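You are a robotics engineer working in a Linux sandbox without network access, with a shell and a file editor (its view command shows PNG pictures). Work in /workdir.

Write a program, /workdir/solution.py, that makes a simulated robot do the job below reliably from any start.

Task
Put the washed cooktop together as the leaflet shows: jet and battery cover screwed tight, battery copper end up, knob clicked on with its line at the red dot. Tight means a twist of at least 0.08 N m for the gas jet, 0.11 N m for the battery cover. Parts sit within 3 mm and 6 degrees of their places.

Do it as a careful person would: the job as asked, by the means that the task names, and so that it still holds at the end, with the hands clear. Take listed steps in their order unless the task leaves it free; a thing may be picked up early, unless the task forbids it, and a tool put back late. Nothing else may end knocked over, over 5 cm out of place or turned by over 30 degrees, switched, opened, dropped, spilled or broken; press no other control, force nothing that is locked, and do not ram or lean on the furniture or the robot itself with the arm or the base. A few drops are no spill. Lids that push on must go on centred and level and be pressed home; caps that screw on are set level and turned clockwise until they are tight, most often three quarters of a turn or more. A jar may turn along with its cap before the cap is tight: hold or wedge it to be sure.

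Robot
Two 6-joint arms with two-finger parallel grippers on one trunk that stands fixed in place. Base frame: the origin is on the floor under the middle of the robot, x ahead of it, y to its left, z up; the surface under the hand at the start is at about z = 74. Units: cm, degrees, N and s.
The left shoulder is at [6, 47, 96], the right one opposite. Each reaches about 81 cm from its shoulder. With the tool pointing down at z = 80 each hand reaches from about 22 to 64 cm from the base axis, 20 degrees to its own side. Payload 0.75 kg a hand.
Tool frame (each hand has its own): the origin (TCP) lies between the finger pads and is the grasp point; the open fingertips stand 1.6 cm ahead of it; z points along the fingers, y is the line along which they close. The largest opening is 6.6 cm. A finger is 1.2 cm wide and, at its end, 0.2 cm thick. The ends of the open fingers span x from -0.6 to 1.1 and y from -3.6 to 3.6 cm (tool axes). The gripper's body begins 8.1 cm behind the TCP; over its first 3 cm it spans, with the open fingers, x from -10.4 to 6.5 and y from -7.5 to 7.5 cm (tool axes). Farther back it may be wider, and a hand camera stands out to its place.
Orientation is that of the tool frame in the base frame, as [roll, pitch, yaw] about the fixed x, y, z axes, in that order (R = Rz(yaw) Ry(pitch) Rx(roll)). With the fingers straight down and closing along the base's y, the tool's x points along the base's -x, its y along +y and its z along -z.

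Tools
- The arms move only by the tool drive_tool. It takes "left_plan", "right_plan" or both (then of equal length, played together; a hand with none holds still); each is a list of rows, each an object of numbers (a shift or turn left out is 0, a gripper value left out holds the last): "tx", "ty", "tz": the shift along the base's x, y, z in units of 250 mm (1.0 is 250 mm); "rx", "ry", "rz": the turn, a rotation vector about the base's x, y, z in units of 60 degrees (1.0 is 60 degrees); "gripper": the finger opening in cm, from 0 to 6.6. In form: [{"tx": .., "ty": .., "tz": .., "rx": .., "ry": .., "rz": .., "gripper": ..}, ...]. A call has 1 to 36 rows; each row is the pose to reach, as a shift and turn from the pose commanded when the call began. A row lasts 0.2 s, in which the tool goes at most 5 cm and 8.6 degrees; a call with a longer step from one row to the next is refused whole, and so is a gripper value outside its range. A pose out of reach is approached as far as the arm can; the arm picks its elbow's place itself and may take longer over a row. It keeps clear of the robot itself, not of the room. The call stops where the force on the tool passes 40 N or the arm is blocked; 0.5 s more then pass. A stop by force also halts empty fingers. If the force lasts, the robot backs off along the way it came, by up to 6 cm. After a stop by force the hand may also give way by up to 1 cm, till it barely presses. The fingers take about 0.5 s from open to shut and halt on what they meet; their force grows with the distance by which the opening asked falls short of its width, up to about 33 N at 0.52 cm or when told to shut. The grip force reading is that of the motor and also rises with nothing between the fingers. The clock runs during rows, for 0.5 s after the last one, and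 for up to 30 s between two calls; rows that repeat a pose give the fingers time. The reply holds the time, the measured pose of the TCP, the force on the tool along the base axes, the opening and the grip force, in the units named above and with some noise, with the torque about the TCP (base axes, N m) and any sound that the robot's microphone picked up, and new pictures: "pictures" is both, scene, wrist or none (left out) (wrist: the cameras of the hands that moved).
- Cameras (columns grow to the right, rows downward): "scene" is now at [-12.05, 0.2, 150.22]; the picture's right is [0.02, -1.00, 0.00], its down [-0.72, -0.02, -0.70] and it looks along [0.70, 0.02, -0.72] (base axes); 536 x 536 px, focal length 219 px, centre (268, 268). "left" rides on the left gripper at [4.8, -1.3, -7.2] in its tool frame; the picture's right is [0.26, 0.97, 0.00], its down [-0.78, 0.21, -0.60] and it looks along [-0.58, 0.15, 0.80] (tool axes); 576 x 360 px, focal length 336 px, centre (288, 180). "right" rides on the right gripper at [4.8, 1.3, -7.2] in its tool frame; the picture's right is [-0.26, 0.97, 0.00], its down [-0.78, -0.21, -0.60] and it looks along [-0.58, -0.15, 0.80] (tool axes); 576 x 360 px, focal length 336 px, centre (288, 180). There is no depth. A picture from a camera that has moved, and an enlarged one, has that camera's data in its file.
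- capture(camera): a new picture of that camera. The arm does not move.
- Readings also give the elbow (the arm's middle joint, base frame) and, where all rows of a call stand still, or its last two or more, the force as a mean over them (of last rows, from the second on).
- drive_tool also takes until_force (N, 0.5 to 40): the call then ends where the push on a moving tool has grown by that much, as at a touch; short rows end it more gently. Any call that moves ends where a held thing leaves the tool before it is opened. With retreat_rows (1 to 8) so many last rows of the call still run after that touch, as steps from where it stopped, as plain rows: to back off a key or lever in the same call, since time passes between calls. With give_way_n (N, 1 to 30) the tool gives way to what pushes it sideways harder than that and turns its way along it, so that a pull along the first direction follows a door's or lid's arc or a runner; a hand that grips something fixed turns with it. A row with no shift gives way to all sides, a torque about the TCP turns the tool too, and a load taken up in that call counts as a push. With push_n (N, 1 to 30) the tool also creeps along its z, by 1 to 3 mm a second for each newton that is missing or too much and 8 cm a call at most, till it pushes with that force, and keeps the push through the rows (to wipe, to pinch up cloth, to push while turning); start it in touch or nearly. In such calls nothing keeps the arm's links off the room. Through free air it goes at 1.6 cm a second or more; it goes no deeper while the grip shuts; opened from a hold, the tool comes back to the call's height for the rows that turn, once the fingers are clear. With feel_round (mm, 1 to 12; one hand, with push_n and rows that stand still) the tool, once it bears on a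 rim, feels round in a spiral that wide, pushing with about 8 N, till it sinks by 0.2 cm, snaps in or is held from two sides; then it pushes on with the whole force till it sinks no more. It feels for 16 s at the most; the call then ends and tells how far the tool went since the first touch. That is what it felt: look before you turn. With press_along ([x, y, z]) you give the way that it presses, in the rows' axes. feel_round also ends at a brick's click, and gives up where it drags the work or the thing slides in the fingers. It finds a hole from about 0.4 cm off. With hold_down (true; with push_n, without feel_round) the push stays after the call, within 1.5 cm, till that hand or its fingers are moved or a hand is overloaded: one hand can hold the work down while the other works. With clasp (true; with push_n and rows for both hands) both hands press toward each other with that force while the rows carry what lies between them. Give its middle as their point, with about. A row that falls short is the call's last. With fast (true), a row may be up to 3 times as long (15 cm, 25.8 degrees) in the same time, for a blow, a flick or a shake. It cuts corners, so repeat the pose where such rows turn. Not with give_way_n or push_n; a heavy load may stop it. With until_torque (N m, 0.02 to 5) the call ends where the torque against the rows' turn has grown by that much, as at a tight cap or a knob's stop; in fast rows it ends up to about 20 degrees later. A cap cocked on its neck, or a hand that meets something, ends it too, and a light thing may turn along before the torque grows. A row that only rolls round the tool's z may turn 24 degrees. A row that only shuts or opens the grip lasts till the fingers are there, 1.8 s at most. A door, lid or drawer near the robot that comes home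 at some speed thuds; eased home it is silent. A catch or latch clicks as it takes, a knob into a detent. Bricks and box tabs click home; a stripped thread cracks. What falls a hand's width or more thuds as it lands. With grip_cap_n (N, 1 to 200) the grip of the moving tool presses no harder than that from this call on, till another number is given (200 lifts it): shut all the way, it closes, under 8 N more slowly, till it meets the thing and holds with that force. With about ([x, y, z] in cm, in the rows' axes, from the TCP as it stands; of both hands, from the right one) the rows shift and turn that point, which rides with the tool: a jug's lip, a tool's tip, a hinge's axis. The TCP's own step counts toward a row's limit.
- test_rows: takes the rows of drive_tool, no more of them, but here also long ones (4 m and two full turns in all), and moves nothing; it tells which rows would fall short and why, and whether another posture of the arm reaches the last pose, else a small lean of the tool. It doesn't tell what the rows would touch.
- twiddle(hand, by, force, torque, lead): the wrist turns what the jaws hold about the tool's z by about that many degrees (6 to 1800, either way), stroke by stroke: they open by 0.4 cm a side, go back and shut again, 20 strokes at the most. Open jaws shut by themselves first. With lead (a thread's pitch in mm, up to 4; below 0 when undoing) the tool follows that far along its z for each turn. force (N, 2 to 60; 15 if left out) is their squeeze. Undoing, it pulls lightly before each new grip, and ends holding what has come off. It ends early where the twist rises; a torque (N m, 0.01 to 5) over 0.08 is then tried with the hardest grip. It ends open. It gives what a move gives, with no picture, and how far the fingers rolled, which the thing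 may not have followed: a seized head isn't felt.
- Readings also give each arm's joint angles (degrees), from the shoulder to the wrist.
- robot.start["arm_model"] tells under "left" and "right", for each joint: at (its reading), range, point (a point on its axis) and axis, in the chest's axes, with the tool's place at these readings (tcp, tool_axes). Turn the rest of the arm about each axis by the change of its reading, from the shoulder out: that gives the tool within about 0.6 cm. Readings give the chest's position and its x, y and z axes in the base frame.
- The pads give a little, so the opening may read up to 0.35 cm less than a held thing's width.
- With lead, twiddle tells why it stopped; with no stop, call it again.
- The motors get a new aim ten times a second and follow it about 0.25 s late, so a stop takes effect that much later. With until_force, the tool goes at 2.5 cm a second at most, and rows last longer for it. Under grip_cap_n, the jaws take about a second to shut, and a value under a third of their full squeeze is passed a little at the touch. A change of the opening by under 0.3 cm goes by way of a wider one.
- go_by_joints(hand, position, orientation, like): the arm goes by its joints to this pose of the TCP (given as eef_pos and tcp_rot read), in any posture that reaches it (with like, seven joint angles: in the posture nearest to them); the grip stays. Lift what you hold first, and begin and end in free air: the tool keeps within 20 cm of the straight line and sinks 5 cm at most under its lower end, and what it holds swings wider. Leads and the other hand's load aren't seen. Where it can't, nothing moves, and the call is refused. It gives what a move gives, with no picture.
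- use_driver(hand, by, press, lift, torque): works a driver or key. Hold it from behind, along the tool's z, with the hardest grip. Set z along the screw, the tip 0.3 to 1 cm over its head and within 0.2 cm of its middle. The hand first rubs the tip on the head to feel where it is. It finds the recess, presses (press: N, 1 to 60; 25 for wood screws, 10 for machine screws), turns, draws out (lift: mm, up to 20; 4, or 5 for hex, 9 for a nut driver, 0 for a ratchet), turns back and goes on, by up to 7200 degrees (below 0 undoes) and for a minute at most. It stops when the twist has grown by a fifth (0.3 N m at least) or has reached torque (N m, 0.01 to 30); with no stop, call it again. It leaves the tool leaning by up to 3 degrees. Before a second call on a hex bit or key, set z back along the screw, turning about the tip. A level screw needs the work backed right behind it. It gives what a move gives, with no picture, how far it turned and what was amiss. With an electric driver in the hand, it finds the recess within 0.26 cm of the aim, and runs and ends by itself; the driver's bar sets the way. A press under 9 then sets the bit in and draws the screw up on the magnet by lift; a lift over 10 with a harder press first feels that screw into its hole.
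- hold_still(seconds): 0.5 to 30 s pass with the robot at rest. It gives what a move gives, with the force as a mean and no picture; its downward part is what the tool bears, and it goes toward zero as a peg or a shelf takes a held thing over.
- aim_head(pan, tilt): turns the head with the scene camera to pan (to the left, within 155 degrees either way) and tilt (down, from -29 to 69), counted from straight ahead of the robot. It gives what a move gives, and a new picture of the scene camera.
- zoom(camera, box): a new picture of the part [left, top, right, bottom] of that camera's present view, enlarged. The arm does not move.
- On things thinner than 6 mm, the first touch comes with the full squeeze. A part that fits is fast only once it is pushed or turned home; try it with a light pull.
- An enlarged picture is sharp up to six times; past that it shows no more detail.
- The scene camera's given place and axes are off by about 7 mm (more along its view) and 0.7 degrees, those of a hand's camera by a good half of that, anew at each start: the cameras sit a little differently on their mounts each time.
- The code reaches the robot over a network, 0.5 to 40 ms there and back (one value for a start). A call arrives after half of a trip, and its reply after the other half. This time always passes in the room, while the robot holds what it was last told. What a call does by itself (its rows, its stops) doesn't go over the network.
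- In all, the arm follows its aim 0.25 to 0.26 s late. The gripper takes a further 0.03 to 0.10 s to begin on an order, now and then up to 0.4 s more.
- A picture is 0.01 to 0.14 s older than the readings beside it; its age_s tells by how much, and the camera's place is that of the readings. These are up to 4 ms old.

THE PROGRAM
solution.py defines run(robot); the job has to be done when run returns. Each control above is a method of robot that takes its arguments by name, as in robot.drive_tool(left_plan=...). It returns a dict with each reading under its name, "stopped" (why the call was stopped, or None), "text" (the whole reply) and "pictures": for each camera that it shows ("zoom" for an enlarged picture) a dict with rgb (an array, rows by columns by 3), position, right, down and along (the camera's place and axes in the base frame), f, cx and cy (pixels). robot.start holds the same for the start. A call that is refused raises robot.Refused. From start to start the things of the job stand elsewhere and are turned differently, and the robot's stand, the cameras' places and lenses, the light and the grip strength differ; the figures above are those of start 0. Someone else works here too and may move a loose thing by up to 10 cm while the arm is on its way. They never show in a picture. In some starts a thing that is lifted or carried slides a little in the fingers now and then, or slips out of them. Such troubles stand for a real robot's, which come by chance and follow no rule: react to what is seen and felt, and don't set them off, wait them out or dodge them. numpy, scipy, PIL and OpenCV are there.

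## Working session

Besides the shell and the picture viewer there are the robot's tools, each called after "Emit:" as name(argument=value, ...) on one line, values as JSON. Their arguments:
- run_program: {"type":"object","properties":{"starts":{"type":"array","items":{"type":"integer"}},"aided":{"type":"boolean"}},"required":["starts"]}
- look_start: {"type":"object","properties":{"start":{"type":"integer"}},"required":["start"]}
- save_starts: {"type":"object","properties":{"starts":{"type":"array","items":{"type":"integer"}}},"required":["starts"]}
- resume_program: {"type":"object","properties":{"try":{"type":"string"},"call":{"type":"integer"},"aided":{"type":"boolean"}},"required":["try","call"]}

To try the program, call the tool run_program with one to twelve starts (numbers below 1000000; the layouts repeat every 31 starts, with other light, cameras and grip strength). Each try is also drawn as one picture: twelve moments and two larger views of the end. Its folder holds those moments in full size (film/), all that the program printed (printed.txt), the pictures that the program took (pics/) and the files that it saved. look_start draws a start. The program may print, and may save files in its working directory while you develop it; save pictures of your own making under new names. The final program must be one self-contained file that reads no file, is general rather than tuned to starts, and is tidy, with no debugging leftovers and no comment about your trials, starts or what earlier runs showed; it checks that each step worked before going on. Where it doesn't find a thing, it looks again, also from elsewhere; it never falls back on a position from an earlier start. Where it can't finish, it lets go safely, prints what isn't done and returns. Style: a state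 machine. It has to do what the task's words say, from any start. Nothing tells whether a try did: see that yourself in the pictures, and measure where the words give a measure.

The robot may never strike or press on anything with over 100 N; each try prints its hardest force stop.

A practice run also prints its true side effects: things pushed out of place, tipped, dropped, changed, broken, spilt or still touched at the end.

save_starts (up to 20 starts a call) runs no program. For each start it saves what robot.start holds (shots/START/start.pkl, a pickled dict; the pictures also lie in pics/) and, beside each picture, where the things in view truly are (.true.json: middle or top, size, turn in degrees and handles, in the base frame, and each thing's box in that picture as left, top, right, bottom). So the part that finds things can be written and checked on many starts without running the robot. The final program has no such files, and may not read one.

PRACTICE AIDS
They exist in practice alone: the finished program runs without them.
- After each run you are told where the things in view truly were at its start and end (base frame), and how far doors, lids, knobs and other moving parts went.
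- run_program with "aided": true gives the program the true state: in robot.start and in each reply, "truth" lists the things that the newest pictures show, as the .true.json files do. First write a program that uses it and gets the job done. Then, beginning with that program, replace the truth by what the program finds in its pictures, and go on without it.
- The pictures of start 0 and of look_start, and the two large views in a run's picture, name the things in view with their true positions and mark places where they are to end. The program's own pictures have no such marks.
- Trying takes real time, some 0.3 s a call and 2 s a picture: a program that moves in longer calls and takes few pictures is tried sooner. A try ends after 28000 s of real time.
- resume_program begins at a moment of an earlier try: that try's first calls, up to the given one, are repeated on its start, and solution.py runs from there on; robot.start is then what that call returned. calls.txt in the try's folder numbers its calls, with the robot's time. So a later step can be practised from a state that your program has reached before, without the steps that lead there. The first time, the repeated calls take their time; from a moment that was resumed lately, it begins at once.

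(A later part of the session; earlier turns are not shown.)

Emit:
run_program(starts=[146,147,148,149,150,151,152,153,154,155])

```text
start 146: the program ran to its end; ended at 1704 s after 1024 calls; force stops 0; side effects: none; picture: runs/034_start146/film.png
truly, at the start (base frame, cm): single-burner cooktop middle [45.6, -1.3, 78.3], turned -89.0 degrees; drip guard middle [50.6, 34.5, 75.2], turned -90.0 degrees; burner cup middle [37.7, 19.8, 76.3], turned 0.0 degrees; flame ring middle [48.9, 21.2, 75.1], turned -1.0 degrees; burner crown middle [36.5, 38.4, 75.9], turned -107.0 degrees; burner cap middle [46.1, -31.6, 75.3], turned -178.0 degrees; pan support finger middle [33.1, -24.6, 78.6], turned -91.0 degrees; pan support finger middle [39.1, -24.7, 78.6], turned -91.0 degrees; pan support finger middle [45.1, -24.8, 78.6], turned -91.0 degrees; pan support finger middle [32.9, -37.6, 78.6], turned -91.0 degrees; pan support finger middle [38.9, -37.7, 78.6], turned -91.0 degrees; igniter battery middle [43.1, -44.1, 76.9], turned -36.0 degrees; gas jet middle [65.8, -41.0, 75.0], turned -74.0 degrees; battery cover middle [44.2, 49.1, 75.3], turned -24.0 degrees; gas knob middle [56.2, -31.2, 75.8], turned 15.0 degrees; cream parts tray middle [43.5, -31.6, 75.7], turned -91.0 degrees
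truly, at the end (base frame, cm): single-burner cooktop middle [45.4, -1.4, 78.3], turned -89.0 degrees; drip guard middle [48.0, -1.4, 81.6], turned -165.0 degrees; burner cup middle [47.9, -1.3, 82.7], turned 59.0 degrees; flame ring middle [47.9, -1.2, 84.7], turned 9.0 degrees; burner crown middle [47.9, -1.3, 85.3], turned 13.0 degrees; burner cap middle [48.0, -1.4, 87.0], turned 103.0 degrees; pan support finger middle [42.2, 2.7, 84.9], turned 145.0 degrees; pan support finger middle [54.9, -1.2, 84.9], turned 1.0 degrees; pan support finger middle [42.4, -5.5, 84.9], turned -143.0 degrees; pan support finger middle [50.2, -7.9, 84.9], turned -71.0 degrees; pan support finger middle [50.0, 5.3, 84.9], turned 73.0 degrees; battery cover middle [33.5, 5.6, 82.2], turned 2.0 degrees; gas knob middle [34.0, -8.4, 82.2], turned -89.0 degrees; cream parts tray middle [43.5, -31.7, 75.7], turned -90.0 degrees; cream parts tray middle [44.6, 29.0, 74.8], turned -90.0 degrees
pick: the drip guard is not where it was

start 147: the program ran to its end; ended at 1739 s after 1050 calls; force stops 0; side effects: none; picture: runs/034_start147/film.png
truly, at the start (base frame, cm): single-burner cooktop middle [47.1, -1.5, 78.3], turned -90.0 degrees; drip guard middle [50.6, 34.5, 75.2], turned -90.0 degrees; burner cup middle [35.8, 16.4, 76.3], turned 145.0 degrees; flame ring middle [56.6, 19.2, 75.1], turned -148.0 degrees; burner crown middle [46.0, 23.1, 75.9], turned 164.0 degrees; burner cap middle [33.4, -45.8, 75.4], turned 2.0 degrees; pan support finger middle [34.1, -25.1, 78.6], turned -90.0 degrees; pan support finger middle [40.1, -25.1, 78.6], turned -90.0 degrees; pan support finger middle [46.1, -25.1, 78.6], turned -90.0 degrees; pan support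 finger middle [34.1, -38.1, 78.6], turned -90.0 degrees; pan support finger middle [40.1, -38.1, 78.6], turned -90.0 degrees; igniter battery middle [49.7, -43.1, 76.9], turned 5.0 degrees; gas jet middle [48.5, -53.9, 75.0], turned 80.0 degrees; battery cover middle [39.2, 30.4, 75.7], turned -150.0 degrees; gas knob middle [56.2, -29.7, 75.8], turned 59.0 degrees; cream parts tray middle [44.6, -32.0, 75.7], turned -90.0 degrees
truly, at the end (base frame, cm): single-burner cooktop middle [47.0, -1.4, 78.3], turned -90.0 degrees; drip guard middle [49.5, -1.5, 81.6], turned 172.0 degrees; burner cup middle [49.6, -1.4, 82.7], turned -127.0 degrees; flame ring middle [49.6, -1.4, 84.7], turned -168.0 degrees; burner crown middle [49.6, -1.4, 85.3], turned 103.0 degrees; burner cap middle [49.5, -1.5, 87.0], turned -29.0 degrees; pan support finger middle [43.9, -5.5, 84.9], turned -144.0 degrees; pan support finger middle [56.5, -1.5, 84.9], turned 0.0 degrees; pan support finger middle [44.0, 2.7, 84.9], turned 144.0 degrees; pan support finger middle [51.7, -8.1, 84.9], turned -72.0 degrees; pan support finger middle [51.8, 5.2, 84.9], turned 72.0 degrees; battery cover middle [35.3, 5.8, 82.2], turned -105.0 degrees; gas knob middle [35.5, -8.2, 82.2], turned -89.0 degrees; cream parts tray middle [44.7, -32.0, 75.7], turned -90.0 degrees; cream parts tray middle [44.6, 29.0, 74.8], turned -90.0 degrees

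start 148: the program ran to its end; ended at 1759 s after 1083 calls; force stops 0; side effects: none; picture: runs/034_start148/film.png
truly, at the start (base frame, cm): single-burner cooktop middle [42.1, -1.5, 78.3], turned -90.0 degrees; drip guard middle [44.4, 34.4, 75.2], turned 4.0 degrees; burner cup middle [32.5, 46.8, 75.9], turned 6.0 degrees; flame ring middle [46.5, 18.8, 75.1], turned 168.0 degrees; burner crown middle [29.3, 31.1, 75.9], turned -123.0 degrees; burner cap middle [65.9, -28.8, 74.9], turned -5.0 degrees; pan support finger middle [29.1, -25.1, 78.6], turned -90.0 degrees; pan support finger middle [35.1, -25.1, 78.6], turned -90.0 degrees; pan support finger middle [41.1, -25.1, 78.6], turned -90.0 degrees; pan support finger middle [29.1, -38.1, 78.6], turned -90.0 degrees; pan support finger middle [35.1, -38.1, 78.6], turned -90.0 degrees; igniter battery middle [37.9, -36.0, 76.9], turned -49.0 degrees; gas jet middle [45.9, -51.6, 75.0], turned -105.0 degrees; battery cover middle [28.6, 37.3, 75.7], turned 60.0 degrees; gas knob middle [45.8, -29.5, 75.8], turned -139.0 degrees; cream parts tray middle [39.6, -32.0, 75.7], turned -90.0 degrees
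truly, at the end (base frame, cm): single-burner cooktop middle [42.0, -1.5, 78.3], turned -90.0 degrees; drip guard middle [44.7, -1.5, 81.6], turned -57.0 degrees; burner cup middle [44.6, -1.6, 82.7], turned 96.0 degrees; flame ring middle [44.5, -1.5, 84.7], turned 178.0 degrees; burner cap middle [44.5, -1.4, 87.0], turned 27.0 degrees; pan support finger middle [51.5, -1.5, 84.9], turned 0.0 degrees; pan support finger middle [46.7, -8.1, 84.9], turned -72.0 degrees; pan support finger middle [38.9, -5.6, 84.9], turned -144.0 degrees; pan support finger middle [46.7, 5.1, 84.9], turned 72.0 degrees; pan support finger middle [39.0, 2.6, 84.9], turned 144.0 degrees; battery cover middle [30.3, 5.8, 82.2], turned 168.0 degrees; gas knob middle [30.5, -8.2, 82.2], turned -90.0 degrees; cream parts tray middle [39.5, -32.0, 75.7], turned -90.0 degrees; cream parts tray middle [41.2, 29.2, 74.8], turned -88.0 degrees
insert: the battery does not go in

start 149: the program ran to its end; ended at 1691 s after 1020 calls; force stops 0; side effects: none; picture: runs/034_start149/film.png
truly, at the start (base frame, cm): single-burner cooktop middle [45.5, -1.0, 78.3], turned -89.0 degrees; drip guard middle [52.2, 40.6, 75.2], turned 99.0 degrees; burner cup middle [35.1, 19.8, 76.3], turned 136.0 degrees; flame ring middle [50.7, 24.4, 75.1], turned -62.0 degrees; burner crown middle [34.6, 31.8, 75.9], turned 51.0 degrees; burner cap middle [51.2, -42.0, 75.3], turned 55.0 degrees; pan support finger middle [34.1, -25.1, 78.6], turned -90.0 degrees; pan support finger middle [40.1, -25.1, 78.6], turned -90.0 degrees; pan support finger middle [46.1, -25.1, 78.6], turned -90.0 degrees; pan support finger middle [34.1, -38.1, 78.6], turned -90.0 degrees; pan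 support finger middle [40.1, -38.1, 78.6], turned -90.0 degrees; igniter battery middle [44.7, -37.7, 76.9], turned 149.0 degrees; gas jet middle [52.2, -55.7, 75.0], turned -35.0 degrees; battery cover middle [40.5, 39.0, 75.7], turned -156.0 degrees; gas knob middle [70.2, -31.4, 75.4], turned 130.0 degrees; cream parts tray middle [44.6, -32.0, 75.7], turned -90.0 degrees
truly, at the end (base frame, cm): single-burner cooktop middle [45.5, -0.9, 78.3], turned -89.0 degrees; drip guard middle [48.0, -0.8, 81.6], turned 87.0 degrees; burner cup middle [48.0, -0.8, 82.7], turned -145.0 degrees; flame ring middle [48.0, -0.9, 84.7], turned -53.0 degrees; burner cap middle [48.0, -0.8, 87.0], turned 37.0 degrees; pan support finger middle [42.5, -5.0, 84.9], turned -143.0 degrees; pan support finger middle [55.0, -0.7, 84.9], turned 1.0 degrees; pan support finger middle [42.4, 3.2, 84.9], turned 145.0 degrees; pan support finger middle [50.3, -7.4, 84.9], turned -71.0 degrees; pan support finger middle [50.1, 5.8, 84.9], turned 73.0 degrees; battery cover middle [33.7, 6.2, 82.2], turned 167.0 degrees; gas knob middle [34.1, -7.8, 82.2], turned -89.0 degrees; cream parts tray middle [44.6, -32.1, 75.7], turned -90.0 degrees; cream parts tray middle [46.6, 32.0, 74.8], turned -84.0 degrees

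start 150: the program ran to its end; ended at 1839 s after 1122 calls; force stops 0; side effects: none; picture: runs/034_start150/film.png
truly, at the start (base frame, cm): single-burner cooktop middle [51.7, -2.0, 78.3], turned -88.0 degrees; drip guard middle [61.7, 35.4, 75.2], turned -17.0 degrees; burner cup middle [51.7, 17.2, 76.3], turned 56.0 degrees; flame ring middle [61.6, 19.9, 75.1], turned -92.0 degrees; burner crown middle [46.4, 39.2, 75.9], turned 1.0 degrees; burner cap middle [61.4, -29.4, 75.3], turned 5.0 degrees; pan support finger middle [39.1, -25.1, 78.6], turned -90.0 degrees; pan support finger middle [45.1, -25.1, 78.6], turned -90.0 degrees; pan support finger middle [51.1, -25.1, 78.6], turned -90.0 degrees; pan support finger middle [39.1, -38.1, 78.6], turned -90.0 degrees; pan support finger middle [45.1, -38.1, 78.6], turned -90.0 degrees; igniter battery middle [52.0, -43.2, 76.9], turned -73.0 degrees; gas jet middle [70.6, -44.1, 75.0], turned 180.0 degrees; battery cover middle [36.6, 48.5, 75.3], turned 116.0 degrees; gas knob middle [69.7, -38.6, 75.4], turned 51.0 degrees; cream parts tray middle [49.6, -32.0, 75.7], turned -90.0 degrees
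truly, at the end (base frame, cm): single-burner cooktop middle [51.4, -2.0, 78.3], turned -89.0 degrees; drip guard middle [54.1, -1.9, 81.6], turned -13.0 degrees; flame ring middle [53.9, -1.9, 84.7], turned -92.0 degrees; burner cap middle [54.1, -1.9, 87.0], turned -14.0 degrees; pan support finger middle [61.0, -1.9, 84.9], turned 1.0 degrees; pan support finger middle [48.3, 2.1, 84.9], turned 145.0 degrees; pan support finger middle [48.4, -6.1, 84.9], turned -143.0 degrees; pan support finger middle [56.0, 4.7, 84.9], turned 73.0 degrees; pan support finger middle [56.2, -8.6, 84.9], turned -71.0 degrees; battery cover middle [39.6, 5.0, 82.2], turned 116.0 degrees; gas knob middle [40.1, -9.0, 82.2], turned -90.0 degrees; cream parts tray middle [49.6, -32.0, 75.7], turned -90.0 degrees; cream parts tray middle [53.0, 29.4, 74.8], turned -92.0 degrees
pick: the burner crown is not where it was
pick: the right arm was stopped: stopped in row 10 (right hand): the held thing left the tool; the commanded pose is now the measured one
insert: the pan support 2 does not go in

start 151: the program ran to its end; ended at 1862 s after 1119 calls; force stops 0; side effects: none; picture: runs/034_start151/film.png
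truly, at the start (base frame, cm): single-burner cooktop middle [50.5, -1.3, 78.3], turned -92.0 degrees; drip guard middle [58.0, 37.3, 75.2], turned -74.0 degrees; burner cup middle [38.8, 19.2, 76.3], turned 147.0 degrees; flame ring middle [48.2, 20.4, 75.1], turned 31.0 degrees; burner crown middle [43.0, 36.1, 75.9], turned -140.0 degrees; burner cap middle [67.2, -18.9, 75.0], turned 76.0 degrees; pan support finger middle [39.1, -25.1, 78.6], turned -90.0 degrees; pan support finger middle [45.1, -25.1, 78.6], turned -90.0 degrees; pan support finger middle [51.1, -25.1, 78.6], turned -90.0 degrees; pan support finger middle [39.1, -38.1, 78.6], turned -90.0 degrees; pan support finger middle [45.1, -38.1, 78.6], turned -90.0 degrees; igniter battery middle [52.4, -46.2, 76.9], turned 139.0 degrees; gas jet middle [55.8, -43.9, 75.4], turned 95.0 degrees; battery cover middle [42.9, 42.2, 75.7], turned -125.0 degrees; gas knob middle [55.4, -25.8, 75.8], turned -97.0 degrees; cream parts tray middle [49.6, -32.0, 75.7], turned -90.0 degrees
truly, at the end (base frame, cm): single-burner cooktop middle [50.4, -1.4, 78.3], turned -92.0 degrees; drip guard middle [53.0, -1.6, 81.6], turned -93.0 degrees; burner cup middle [53.0, -1.5, 82.7], turned -116.0 degrees; flame ring middle [52.9, -1.5, 84.7], turned 89.0 degrees; burner crown middle [53.0, -1.5, 85.3], turned -83.0 degrees; burner cap middle [53.0, -1.6, 87.0], turned 69.0 degrees; pan support finger middle [59.9, -1.7, 84.9], turned -2.0 degrees; pan support finger middle [47.5, 2.8, 84.9], turned 142.0 degrees; pan support finger middle [47.2, -5.4, 84.9], turned -146.0 degrees; pan support finger middle [55.3, 5.1, 84.9], turned 70.0 degrees; pan support finger middle [54.9, -8.2, 84.9], turned -74.0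 degrees; battery cover middle [38.9, 6.1, 82.2], turned -108.0 degrees; gas knob middle [38.8, -7.9, 82.2], turned -92.0 degrees; cream parts tray middle [49.4, -32.0, 75.7], turned -90.0 degrees; cream parts tray middle [49.4, 29.9, 74.8], turned -95.0 degrees
choose: there is no way to take hold of the burner cap
choose: there is no way to take hold of the burner cap
choose: there is no way to take hold of the burner cap
choose: there is no way to take hold of the burner cap

start 152: the program ran to its end; ended at 1868 s after 1134 calls; force stops 0; side effects: none; picture: runs/034_start152/film.png
truly, at the start (base frame, cm): single-burner cooktop middle [52.1, -1.5, 78.3], turned -90.0 degrees; drip guard middle [61.1, 36.9, 75.2], turned -45.0 degrees; burner cup middle [42.3, 23.5, 76.3], turned -134.0 degrees; flame ring middle [54.2, 18.7, 75.1], turned 144.0 degrees; burner crown middle [45.7, 37.8, 75.9], turned -20.0 degrees; burner cap middle [69.0, -29.1, 74.9], turned 56.0 degrees; pan support finger middle [39.1, -25.1, 78.6], turned -90.0 degrees; pan support finger middle [45.1, -25.1, 78.6], turned -90.0 degrees; pan support finger middle [51.1, -25.1, 78.6], turned -90.0 degrees; pan support finger middle [39.1, -38.1, 78.6], turned -90.0 degrees; pan support finger middle [45.1, -38.1, 78.6], turned -90.0 degrees; igniter battery middle [50.3, -44.3, 76.9], turned 156.0 degrees; gas jet middle [54.4, -40.5, 75.4], turned 167.0 degrees; battery cover middle [47.4, 44.5, 75.7], turned 6.0 degrees; gas knob middle [60.6, -30.0, 75.8], turned -179.0 degrees; cream parts tray middle [49.6, -32.0, 75.7], turned -90.0 degrees
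truly, at the end (base frame, cm): single-burner cooktop middle [52.0, -1.5, 78.3], turned -90.0 degrees; drip guard middle [54.4, -1.5, 81.6], turned -139.0 degrees; burner cup middle [54.4, -1.5, 82.7], turned -37.0 degrees; flame ring middle [54.3, -1.5, 84.7], turned 173.0 degrees; burner cap middle [54.4, -1.6, 87.0], turned 73.0 degrees; pan support finger middle [61.5, -1.5, 84.9], turned 0.0 degrees; pan support finger middle [48.9, 2.6, 84.9], turned 144.0 degrees; pan support finger middle [48.9, -5.6, 84.9], turned -144.0 degrees; pan support finger middle [56.7, 5.1, 84.9], turned 72.0 degrees; pan support finger middle [56.7, -8.1, 84.9], turned -72.0 degrees; battery cover middle [40.3, 5.7, 82.2], turned 12.0 degrees; gas knob middle [40.5, -8.3, 82.2], turned -91.0 degrees; cream parts tray middle [49.2, -32.2, 75.7], turned -90.0 degrees; cream parts tray middle [51.1, 31.7, 74.8], turned -102.0 degrees
insert: the pan support 2 does not go in

start 153: the program ran to its end; ended at 1764 s after 1059 calls; force stops 0; side effects: none; picture: runs/034_start153/film.png
truly, at the start (base frame, cm): single-burner cooktop middle [48.1, -1.5, 78.3], turned -90.0 degrees; drip guard middle [56.9, 37.2, 75.2], turned -16.0 degrees; burner cup middle [48.0, 18.8, 76.3], turned -163.0 degrees; flame ring middle [58.1, 22.8, 75.1], turned 147.0 degrees; burner crown middle [40.9, 29.7, 75.9], turned -49.0 degrees; burner cap middle [41.4, -46.9, 75.3], turned -84.0 degrees; pan support finger middle [37.9, -27.4, 78.6], turned -87.0 degrees; pan support finger middle [43.9, -27.1, 78.6], turned -87.0 degrees; pan support finger middle [49.8, -26.8, 78.6], turned -87.0 degrees; pan support finger middle [38.5, -40.4, 78.6], turned -87.0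 degrees; pan support finger middle [44.5, -40.1, 78.6], turned -87.0 degrees; igniter battery middle [51.6, -45.9, 76.9], turned -102.0 degrees; gas jet middle [56.0, -44.6, 75.4], turned -39.0 degrees; battery cover middle [41.7, 49.3, 75.3], turned 73.0 degrees; gas knob middle [70.5, -32.7, 75.4], turned 116.0 degrees; cream parts tray middle [48.7, -33.7, 75.7], turned -87.0 degrees
truly, at the end (base frame, cm): single-burner cooktop middle [47.9, -1.7, 78.3], turned -90.0 degrees; drip guard middle [50.4, -1.6, 81.6], turned -16.0 degrees; burner cup middle [50.4, -1.7, 82.7], turned 139.0 degrees; flame ring middle [50.4, -1.6, 84.7], turned 99.0 degrees; burner cap middle [50.4, -1.6, 87.0], turned -135.0 degrees; pan support finger middle [57.4, -1.7, 84.9], turned 0.0 degrees; pan support finger middle [44.8, 2.4, 84.9], turned 144.0 degrees; pan support finger middle [44.8, -5.8, 84.9], turned -144.0 degrees; pan support finger middle [52.6, 4.9, 84.9], turned 72.0 degrees; pan support finger middle [52.6, -8.3, 84.9], turned -72.0 degrees; battery cover middle [36.2, 5.5, 82.2], turned 46.0 degrees; gas knob middle [36.4, -8.5, 82.2], turned -89.0 degrees; cream parts tray middle [48.6, -33.8, 75.7], turned -87.0 degrees; cream parts tray middle [52.9, 30.5, 74.8], turned -93.0 degrees
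choose: the burner cup is not where it was

start 154: the program ran to its end; ended at 1915 s after 1158 calls; force stops 0; side effects: none; picture: runs/034_start154/film.png
truly, at the start (base frame, cm): single-burner cooktop middle [51.7, -2.1, 78.3], turned -89.0 degrees; drip guard middle [55.6, 34.5, 75.2], turned -90.0 degrees; burner cup middle [42.5, 38.9, 76.3], turned -177.0 degrees; flame ring middle [56.4, 22.2, 75.1], turned -98.0 degrees; burner crown middle [47.1, 23.6, 75.9], turned -161.0 degrees; burner cap middle [69.6, -27.8, 75.3], turned 80.0 degrees; pan support finger middle [42.3, -28.0, 78.6], turned -88.0 degrees; pan support finger middle [48.3, -27.7, 78.6], turned -88.0 degrees; pan support finger middle [54.3, -27.5, 78.6], turned -88.0 degrees; pan support finger middle [42.8, -41.0, 78.6], turned -88.0 degrees; pan support finger middle [48.8, -40.7, 78.6], turned -88.0 degrees; igniter battery middle [52.0, -42.1, 76.9], turned -102.0 degrees; gas jet middle [60.3, -40.8, 75.4], turned 44.0 degrees; battery cover middle [35.8, 27.5, 75.7], turned -61.0 degrees; gas knob middle [59.3, -31.5, 75.8], turned 100.0 degrees; cream parts tray middle [53.0, -34.4, 75.7], turned -88.0 degrees
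truly, at the end (base frame, cm): single-burner cooktop middle [51.6, -2.0, 78.3], turned -90.0 degrees; drip guard middle [54.1, -2.0, 81.6], turned 157.0 degrees; burner cup middle [54.2, -2.1, 82.7], turned -98.0 degrees; flame ring middle [54.1, -2.0, 84.7], turned -75.0 degrees; burner cap middle [54.2, -2.2, 87.0], turned 142.0 degrees; pan support finger middle [61.1, -2.0, 84.9], turned 0.0 degrees; pan support finger middle [48.5, 2.1, 84.9], turned 144.0 degrees; pan support finger middle [48.5, -6.1, 84.9], turned -144.0 degrees; pan support finger middle [56.3, 4.6, 84.9], turned 72.0 degrees; pan support finger middle [56.3, -8.7, 84.9], turned -72.0 degrees; battery cover middle [39.8, 5.1, 82.2], turned -36.0 degrees; gas knob middle [40.2, -8.9, 82.2], turned -90.0 degrees; cream parts tray middle [53.0, -34.4, 75.7], turned -88.0 degrees; cream parts tray middle [49.6, 29.0, 74.8], turned -90.0 degrees
choose: the burner crown is not where it was

start 155: the program ran to its end; ended at 1772 s after 1063 calls; force stops 0; side effects: none; picture: runs/034_start155/film.png
truly, at the start (base frame, cm): single-burner cooktop middle [43.1, -1.6, 78.3], turned -91.0 degrees; drip guard middle [45.6, 34.5, 75.2], turned -90.0 degrees; burner cup middle [30.0, 16.5, 76.3], turned 104.0 degrees; flame ring middle [40.2, 21.4, 75.1], turned 156.0 degrees; burner crown middle [27.9, 26.6, 75.9], turned -22.0 degrees; burner cap middle [47.6, -25.3, 75.4], turned -48.0 degrees; pan support finger middle [29.1, -25.1, 78.6], turned -90.0 degrees; pan support finger middle [35.1, -25.2, 78.6], turned -90.0 degrees; pan support finger middle [41.1, -25.2, 78.6], turned -90.0 degrees; pan support finger middle [29.1, -38.1, 78.6], turned -90.0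 degrees; pan support finger middle [35.1, -38.1, 78.6], turned -90.0 degrees; igniter battery middle [39.6, -44.3, 76.9], turned -166.0 degrees; gas jet middle [45.4, -43.9, 75.4], turned 144.0 degrees; battery cover middle [48.9, 48.2, 75.3], turned -178.0 degrees; gas knob middle [48.3, -33.1, 75.8], turned -31.0 degrees; cream parts tray middle [39.6, -32.0, 75.7], turned -90.0 degrees
truly, at the end (base frame, cm): single-burner cooktop middle [43.0, -1.6, 78.3], turned -91.0 degrees; drip guard middle [45.5, -1.6, 81.6], turned -35.0 degrees; burner cup middle [45.6, -1.7, 82.7], turned 161.0 degrees; flame ring middle [45.6, -1.7, 84.7], turned 172.0 degrees; burner crown middle [45.5, -1.7, 85.3], turned 111.0 degrees; burner cap middle [45.5, -1.7, 87.0], turned 111.0 degrees; pan support finger middle [47.9, 4.9, 84.9], turned 71.0 degrees; pan support finger middle [47.6, -8.4, 84.9], turned -73.0 degrees; pan support finger middle [52.5, -1.8, 84.9], turned -1.0 degrees; pan support finger middle [40.0, 2.5, 84.9], turned 143.0 degrees; pan support finger middle [39.9, -5.7, 84.9], turned -145.0 degrees; battery cover middle [31.4, 5.8, 82.2], turned -178.0 degrees; gas knob middle [31.4, -8.2, 82.2], turned -92.0 degrees; cream parts tray middle [39.6, -31.9, 75.7], turned -90.0 degrees; cream parts tray middle [39.6, 29.0, 74.8], turned -90.0 degrees
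pick: the flame ring is not where it was
```

```bash
cd /workdir && cp solution.py /tmp/solution_034.py && cat dev/final_pics.py && python3 dev/final_pics.py 034 && for s in runs/034_start*; do echo "== $s"; cat $s/printed.txt; done
```

```text
# per run: the last head zoom (knob, cover), and the last picture that shows copper in the well
exec(open('/workdir/dev/lib.py').read())
import os
rows=[]
for d in sorted(glob.glob('/workdir/runs/%s_start*'%sys.argv[1])):
    names=sorted([f[:-5] for f in os.listdir(d+'/pics') if f.endswith('.json') and 'true' not in f and not f.startswith('000')],key=lambda s:int(s.split('_')[0]))
    J={n:json.load(open(f'{d}/pics/{n}.json')) for n in names}
    head=[n for n in names if J[n]['position'][2]>140]
    idx=[int(n.split('_')[0]) for n in head]
    T={int(l.split()[0]):float(l.split()[1]) for l in open(d+'/calls.txt')}
    surveys=[i for i in idx if all(i+k in idx for k in range(7)) and i-1 not in idx]
    print(os.path.basename(d),'surveys at',[(i,T.get(i)) for i in surveys])
    def im(n):
        a=np.array(Image.open(f'{d}/pics/{n}.png').convert('RGB')); return (255*(a/255.)**.7).astype(np.uint8)
    a=im(head[-1]); h=a.shape[0]; a=cv2.resize(a[int(.2*h):int(.85*h),int(.15*h):int(.85*h)],(330,306),interpolation=cv2.INTER_CUBIC)
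    cv2.putText(a,d.split('start')[1],(5,20),0,.7,(0,255,0),2)
    # head zoom three back from the cover's first one is the battery's check; pick by copper on the left front
    best=None
    for n in head[::-1]:
        b=im(n).astype(float); H=b.shape[0]; r,g,bl=np.moveaxis(np.log(b+8),-1,0)
        if abs(J[n]['f']/J[head[-1]]['f']-1)>.05: continue
        m=((r-g)>.22)&((g-bl)<.3)&((g-bl)>.03)&(r>4.6); m=m[int(.55*H):int(.75*H),int(.3*H):int(.45*H)]
        if m.sum()>12: best=n; break
    b=im(best or head[-1]); b=cv2.resize(b[int(.5*h):int(.82*h),int(.22*h):int(.55*h)],(310,306),interpolation=cv2.INTER_CUBIC)
    rows.append(np.hstack([a,b]))
if len(rows)%2: rows.append(0*rows[0])
out=np.vstack([np.hstack(rows[i:i+2]) for i in range(0,len(rows),2)]); Image.fromarray(out).save('/tmp/final_%s.png'%sys.argv[1])
034_start146 surveys at [(62, 186.7), (280, 554.6)]
034_start147 surveys at [(64, 184.9)]
034_start148 surveys at [(62, 189.0)]
034_start149 surveys at [(63, 182.6)]
034_start150 surveys at [(60, 178.0), (439, 758.0), (615, 1029.8)]
034_start151 surveys at [(59, 182.3), (544, 935.4), (557, 954.9), (569, 975.2), (582, 986.1)]
034_start152 surveys at [(59, 180.7)]
034_start153 surveys at [(63, 188.3), (337, 640.6)]
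034_start154 surveys at [(60, 199.7), (502, 893.4)]
034_start155 surveys at [(63, 189.6), (381, 692.0)]
== runs/034_start146
pick: the drip guard is not where it was
== runs/034_start147
== runs/034_start148
insert: the battery does not go in
== runs/034_start149
== runs/034_start150
pick: the burner crown is not where it was
pick: the right arm was stopped: stopped in row 10 (right hand): the held thing left the tool; the commanded pose is now the measured one
insert: the pan support 2 does not go in
== runs/034_start151
choose: there is no way to take hold of the burner cap
choose: there is no way to take hold of the burner cap
choose: there is no way to take hold of the burner cap
choose: there is no way to take hold of the burner cap
== runs/034_start152
insert: the pan support 2 does not go in
== runs/034_start153
choose: the burner cup is not where it was
== runs/034_start154
choose: the burner crown is not where it was
== runs/034_start155
pick: the flame ring is not where it was
```

View /tmp/final_034.png

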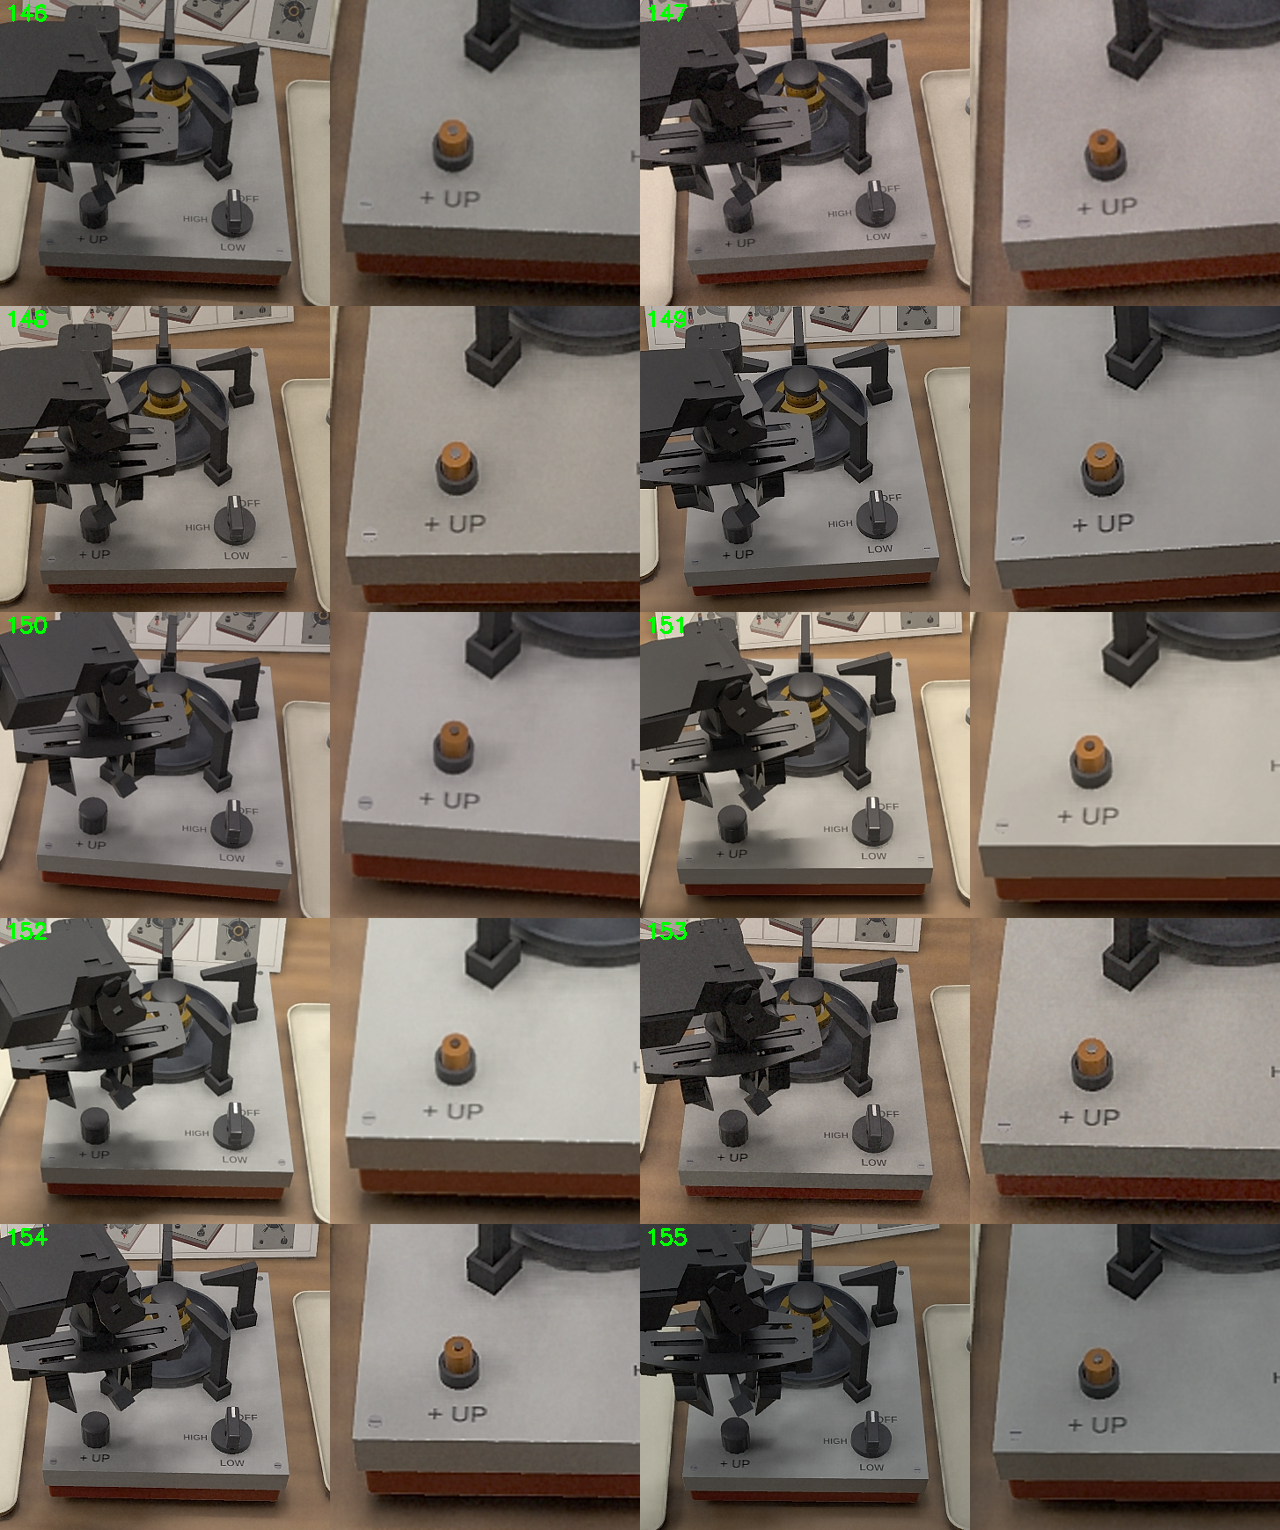

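```bash
cd /workdir && head -5 runs/034_start151/calls.txt; grep -c . runs/034_start151/calls.txt; grep -i "torque" runs/034_start151/calls.txt | head -30; ls runs/034_start151 | head; cat dev/chk.py | head -40; sed -n 538,600p runs/034_start151/calls.txt | cut -c1-160
```

```text
1 5.0 s drive_tool
2 7.5 s drive_tool
3 7.5 s zoom
4 13.9 s drive_tool
5 13.9 s capture
1119
calls.txt
film
film.png
pics
printed.txt
solution.py
import sys,glob,re,collections,numpy as np
D=collections.defaultdict(list)
for run in sys.argv[1:]:
    for f in sorted(glob.glob(f'/workdir/runs/{run}_start*/trace.txt')):
        st=None;prev=None
        for l in open(f):
            m=re.match(r'\s*[\d.]+ ([A-Z_]+) (.*?)( q2.*)?$',l)
            if m and m.group(1)!='TROUBLE': prev=st; st=m.group(1); name=re.sub(r' \d','',m.group(2))
            m=re.search(r'misplacement \[(.*)\]',l)
            if m and st=='CHECK': D[name+' after '+prev].append([float(x) for x in m.group(1).split()])
for k,v in D.items():
    v=np.array(v); print('%-36s n%3d aside max %.2f  above %.2f..%.2f  angle med %.1f max %.1f'%(k,len(v),v[:,0].max(),v[:,1].min(),v[:,1].max(),np.median(v[:,2]),v[:,2].max()))
538 922.6 s zoom
539 922.7 s zoom
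540 922.7 s zoom
541 929.7 s drive_tool
542 929.7 s zoom
543 935.3 s drive_tool
544 935.4 s zoom
545 944.1 s drive_tool
546 945.1 s drive_tool
547 945.1 s capture
548 946.1 s drive_tool
549 947.1 s drive_tool
550 948.0 s drive_tool
551 949.0 s drive_tool
552 949.9 s drive_tool
553 950.8 s drive_tool
554 951.9 s drive_tool
555 952.8 s drive_tool
556 953.8 s drive_tool
557 954.9 s drive_tool
558 957.0 s drive_tool
559 957.1 s zoom
560 962.2 s drive_tool
561 963.5 s drive_tool
562 963.6 s capture
563 969.9 s drive_tool
564 970.0 s zoom
565 972.7 s drive_tool
566 972.7 s zoom
567 972.8 s capture
568 974.3 s drive_tool
569 975.2 s drive_tool
570 976.1 s drive_tool
571 977.1 s drive_tool
572 978.0 s drive_tool
573 979.0 s drive_tool
574 979.9 s drive_tool
575 980.9 s drive_tool
576 981.8 s drive_tool
577 982.7 s drive_tool
578 983.9 s drive_tool
579 985.8 s drive_tool
580 985.8 s zoom
581 986.1 s capture
582 986.1 s zoom
583 1002.3 s drive_tool
584 1008.7 s drive_tool
585 1008.7 s zoom
586 1014.2 s drive_tool
587 1014.2 s zoom
588 1018.1 s drive_tool
589 1019.1 s drive_tool
590 1020.2 s drive_tool
591 1020.3 s capture
592 1021.4 s drive_tool
593 1022.3 s drive_tool
594 1023.2 s drive_tool
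595 1024.2 s drive_tool
596 1025.1 s drive_tool
597 1026.0 s drive_tool
598 1027.0 s drive_tool
599 1027.9 s drive_tool
600 1028.8 s drive_tool
```

View /workdir/runs/034_start151/film.png

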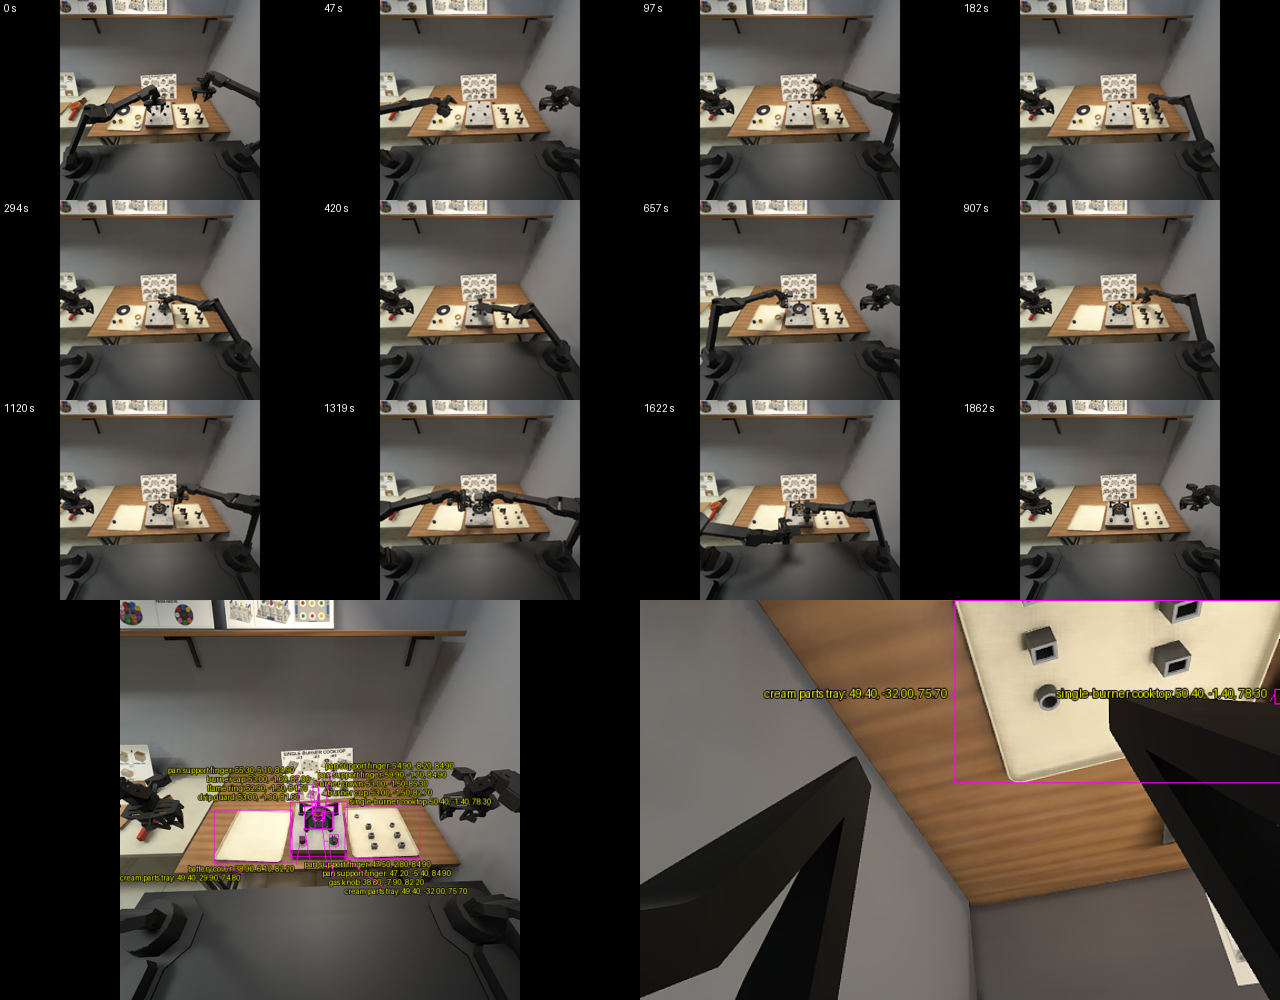

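```bash
cd /workdir && grep -n "PATIENCE =" solution.py; sed -n 1964,2060p solution.py; sed -n 2083,2268p solution.py
```

```text
1882:PATIENCE = 9        # how many troubles one step may have
        self.clicked = False
        self.screwing = None
        self.troubles = 0

    def run(self):
        state = State.CALIBRATE
        while state:
            try:
                state = getattr(self, state.name.lower())()
            except Trouble as trouble:
                print(f"{state.name.lower()}: {trouble}")
                self.troubles += 1
                state = State.RECOVER if self.troubles < PATIENCE + 4 else None
        if self.todo:
            print("Not done:", ", ".join(step.name for step in self.todo))

    @property
    def step(self):
        return self.todo[0]

    @property
    def arm(self):
        return self.berth.arm

    @property
    def free_arm(self):
        return self.rig.other(self.arm)

    @property
    def held(self):
        return self.load.at(self.arm.tool @ self.load.pose)

    def goal(self, height):
        """The pose that the held part is to have at a height over its place."""
        place = self.scene.place_of(self.step) @ shift(z=height)
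        return uprighted(self.held.pose, place) if self.step.shape.round else place

    # ------------------------------------------------------------ moving

    def load_of(self, arm):
        return self.load if self.load and arm is self.arm else None

    def space_for(self, arm):
        things = self.scene.things + self.rig.other(arm).whole()
        if not self.load_of(arm) and (self.load or self.seated):
            things.append(self.held if self.load else self.part)
        return Space(things)

    def go(self, arm, q, opening=None):
        """Takes an arm to a posture, clear of all that is known."""
        way = self.space_for(arm).route(arm, q, max(arm.opening, opening or 0), self.load_of(arm))
        if not way:
            arm.travel([np.maximum(arm.q + RAISED, JOINT_LOW)])
            raise Trouble(f"no free way for the {arm.side} arm")
        arm.travel(way, opening)

    def park(self, *arms):
        for arm in arms:
            if not arm.is_parked:
                self.go(arm, arm.parked)

    def approach(self, berth):
        """Brings the open hand to where it begins to close in."""
        arm, clear = berth.arm, self.space_for(berth.arm).stand_off(berth)
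        self.go(arm, arm.joints_for(clear), berth.hold.opening)
        arm.settle(clear, within=0.2)
        arm.settle(pose(at=berth.away * BACK_OFF) @ berth.tool, within=0.2)

    def close_in(self, berth):
        """Takes the open hand the rest of the way and shuts it; if that fails, it backs off."""
        arm = berth.arm
        try:
            arm.settle(pose(at=berth.away * (BACK_OFF - 0.3)) @ berth.tool, within=0.2)
            if arm.advance(berth.tool, away=berth.away) > 0.3:
                raise Trouble(f"the fingers meet something on their way to the {self.step.name}")
            arm.settle(berth.tool, within=0.12)
            self.grasp(berth)
        except Trouble:
            self.back_off(berth)
            raise

    def grasp(self, berth):
        berth.arm.grip(0)
        if not berth.gripping:
            raise Trouble(f"the fingers did not get the {self.step.name}")

    def back_off(self, berth):
        arm = berth.arm
        arm.follow([arm.q])
        arm.grip(berth.hold.opening)
        arm.slide(pose(at=berth.away * (BACK_OFF + 0.5)) @ arm.tool)

    def release(self):
        """Opens the hand and backs away; the part stays where it is."""
        self.part, self.load = self.held, None
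        self.back_off(self.berth)

    # ------------------------------------------------------------ looking

    def head_view(self, target, radius):
        return self.rig.look("scene", self.head_lens, lambda: self.head, self.head_steel,
                             target, radius)

    def follow_cooktop(self, *others):
        if self.scene.find_cooktop(self.head_view(self.scene.cooktop.centre, 26), others):
            self.planner = Planner(self.rig, self.scene, self.step)

    def watch(self, arm, thing, views, radius):
        """Adds a view of a thing by a free hand, which goes to where it sees well, if it can."""
        distances = (19, 25, 31) if radius else (32, 38)
        q = vantage(arm, thing, self.scene.without(thing), views, distances)
        if q is not None:
            self.go(arm, q, WIDEST)
            views.append(arm.look(thing.centre, radius))

    def arm_near(self, point):
        """The arm on the side of a point; the other one makes way."""
        arm = self.rig.left if point[1] > 0 else self.rig.right
        self.park(self.rig.other(arm))
        return arm

    def wide_looks(self, arm, place, count, head_view):
        """Views of all that is round a place, from other sides than the head's."""
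        views = [head_view]
        for _ in range(count):
            self.watch(arm, Thing(GUARD, pose(at=place + 2 * UP)), views, None)
        return views[1:]

    def inspect(self, guess):
        """A loose part that the scene does not list, as a hand sees it from near, and how well."""
        arm, views = self.arm_near(guess.centre), []
        self.scene.loose.append(guess)
        for _ in range(2):
            self.watch(arm, guess, views, guess.shape.radius + 3)
        self.scene.loose.remove(guess)
        return self.scene.look_closer(views or [self.head_view(guess.centre, 12)], guess)

    def track_down(self, views, count):
        """Looks for missing parts, in any position, where the head's views hint at them."""
        scene = self.scene
        for shape in self.missing():
            places = scene.likely_places(views, shape)[:count]
            if self.troubles and shape is self.step.shape:
                places.append(scene.place_of(self.step)[:3, 3])
            for place in places:
                looks = self.wide_looks(self.arm_near(place), place, 2, views[0])
                part, score = scene.hunt(views + looks, shape, scene.things, place + UP)
                if score > FAINT - 0.1:
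                    part, score = self.inspect(part)
                if score > LIKELY and scene.has_room_for(part):
                    scene.loose.append(part)
                    break

    def second_looks(self, part, count):
        """Both hands' views of a part, set right by the cooktop; one hand moves `count` times."""
        radius, views, tools, arm = part.shape.radius + 3, [self.arm.look()], [], self.free_arm
        for _ in range(count or int(arm.is_parked)):
            self.watch(arm, part, views, radius)
            tools += [self.arm.tool] * (len(views) - 1 - len(tools))
        if tools:
            views[0] = self.arm.look()
        else:
            views.append(arm.look(part.centre, radius))
        for view in views:
            register(view, self.scene.cooktop, self.scene.fitted + [part], part.centre)
        for view, tool in zip(views[1:], tools if self.load else []):
            view.carry(self.arm.tool @ inverse(tool))
        return views

    def measure_load(self, views):
        """Learns from some views how the part sits in the hand."""
        part, score = in_hand(views, self.held, self.arm.tool, self.scene.things)
        if score < FAINT or not self.berth.gripping:
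            raise Trouble(f"the {self.step.name} is not to be seen in the hand")
        place = uprighted(self.held.pose, part.pose) if part.shape.round else part.pose
        self.load = part.at(inverse(self.arm.tool) @ place)
        hold = replace(self.berth.hold, tool=inverse(self.load.pose))
        self.berth = replace(self.berth, hold=hold)

    def measure_seat(self, looks):
        """The misplacement of the part that was let go; infinite if it is not to be seen."""
        left, place = self.part, self.scene.place_of(self.step)
        place = uprighted(left.pose, place) if left.shape.round else place
        views = self.second_looks(left, looks)
        part, score = snap(views, [left, left.at(place)], self.scene.things,
                           (0.3, 0.3, 0.6), (0.3, 0.3, 0.4, 4, 4, 4), step=0.15)
        if score < FAINT:
            return np.inf, np.inf, np.inf
        self.part = part
        return misplacement(part, place)

    def missing(self):
        """The shapes of the parts that are still needed and have not been found."""
        shapes = [step.shape for step in self.todo]
        for part in self.scene.loose:
            if part.shape in shapes:
                shapes.remove(part.shape)
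        return shapes

    # ------------------------------------------------------------ states

    def calibrate(self):
        """Finds the cooktop, and learns each arm's errors by looking at it from many postures."""
        for arm in self.rig.arms:
            arm.travel([arm.parked])
        view = self.head_view(np.array([48, -2, 81]), 26)
        ahead = shift(50, 0, TABLE_TOP + PLATE_HEIGHT)
        fit = find_on_level(view, COOKTOP, ahead, (16, 14), steps(9, 3))
        self.scene, sightings = Scene(fit.pose), []
        for arm in self.rig.arms:
            colours = []
            for way in CALIBRATION_VIEWS:
                q = arm.joints_for(viewpoint(arm, apply(self.scene.cooktop.pose, [-6, 0, 0]), *way))
                if not allowed(q):
                    continue
                arm.travel([arm.q + RAISED, q + RAISED, q])
                seen, angle = arm.look(), 10 if len(colours) < 3 else 5
                found = line_up(seen, self.scene.cooktop, angle, (3, 3, 3, 5, 5, 5))
                if found.agreement > 0.6:
                    weights = np.linalg.cholesky(found.information + 1e-6 * np.eye(6)).T
                    from_camera = inverse(seen.place) @ found.pose
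                    sightings.append(Sighting(arm, arm.q, from_camera, weights))
                    colours.append(plate_colour(seen, found.pose))
                    self.scene = Scene(calibrate(self.rig.arms, sightings, fit.pose)[0])
            arm.travel([arm.q + RAISED, arm.parked])
            if len(colours) < 4:
                raise Trouble(f"the {arm.side} hand does not find the cooktop")
            arm.steel = np.median(colours, 0)
        found = line_up(view, self.scene.cooktop, 2.5, np.ones(6))
        self.head = self.scene.cooktop.pose @ inverse(found.pose) @ self.head
        self.head_steel = plate_colour(view, found.pose)
        return State.SURVEY

    def survey(self):
        """Finds all loose parts: with the head, then with the hands, then in any position."""
        scene = self.scene
        self.park(*self.rig.arms)
        wide, *views = [self.head_view(apply(scene.cooktop.pose, (x, y, -6)), radius)
                        for x, y, radius in HEAD_VIEWS]
        known, scene.loose = scene.loose, []
        scene.find_cooktop(views[3])
        scene.find_furniture(wide, *views[:2])
        scene.find_expected(views, known + scene.racked)
        scene.find_parts(views[:4], self.missing())
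        if scene.backdrop:
            self.track_down(views, 2)
        for (x, y), arm in product(((-6, 24), (-6, 42), (12, 42), (12, 24)), self.rig.arms[::-1]):
            if self.missing():
                place = apply(scene.cooktop.pose, (x, y * arm.outward, -PLATE_HEIGHT))
                scene.find_parts(self.wide_looks(arm, place, 1, wide), self.missing())
        self.track_down(views, 4)
        if not scene.backdrop and not self.missing():
            scene.backdrop = [(view.lightened(), scene.things) for view in views]
        return State.CHOOSE

    def choose(self):
        """Takes the part for the next step that is easiest to fetch, and looks at it closely."""
        if not self.todo:
            return State.FINISH
        scene = self.scene
        parts = [part for part in scene.loose if part.shape is self.step.shape]
        if not parts:
            raise Trouble(f"the {self.step.name} is not to be seen")
        self.planner = Planner(self.rig, scene, self.step)
        if len(parts) > 1:
            parts.sort(key=lambda part: self.planner.fetching(part)[0])
        part = parts[0]
        scene.loose.remove(part)
        self.part, score = self.inspect(part)
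        if score < LIKELY:
            scene.mistaken = scene.mistaken[-2:] + [part]
            raise Trouble(f"the {self.step.name} is not where it was")
        scene.loose.append(self.part)
        berth = self.planner.fetching(self.part)[1]
        if not berth:
            raise Trouble(f"there is no way to take hold of the {self.step.name}")
        self.berth = berth
        return State.PICK

    def pick(self):
        """Looks whether the part is still there, takes it and lifts it."""
        part, arm, others = self.part, self.arm, self.scene.without(self.part)
        self.park(self.free_arm)
```

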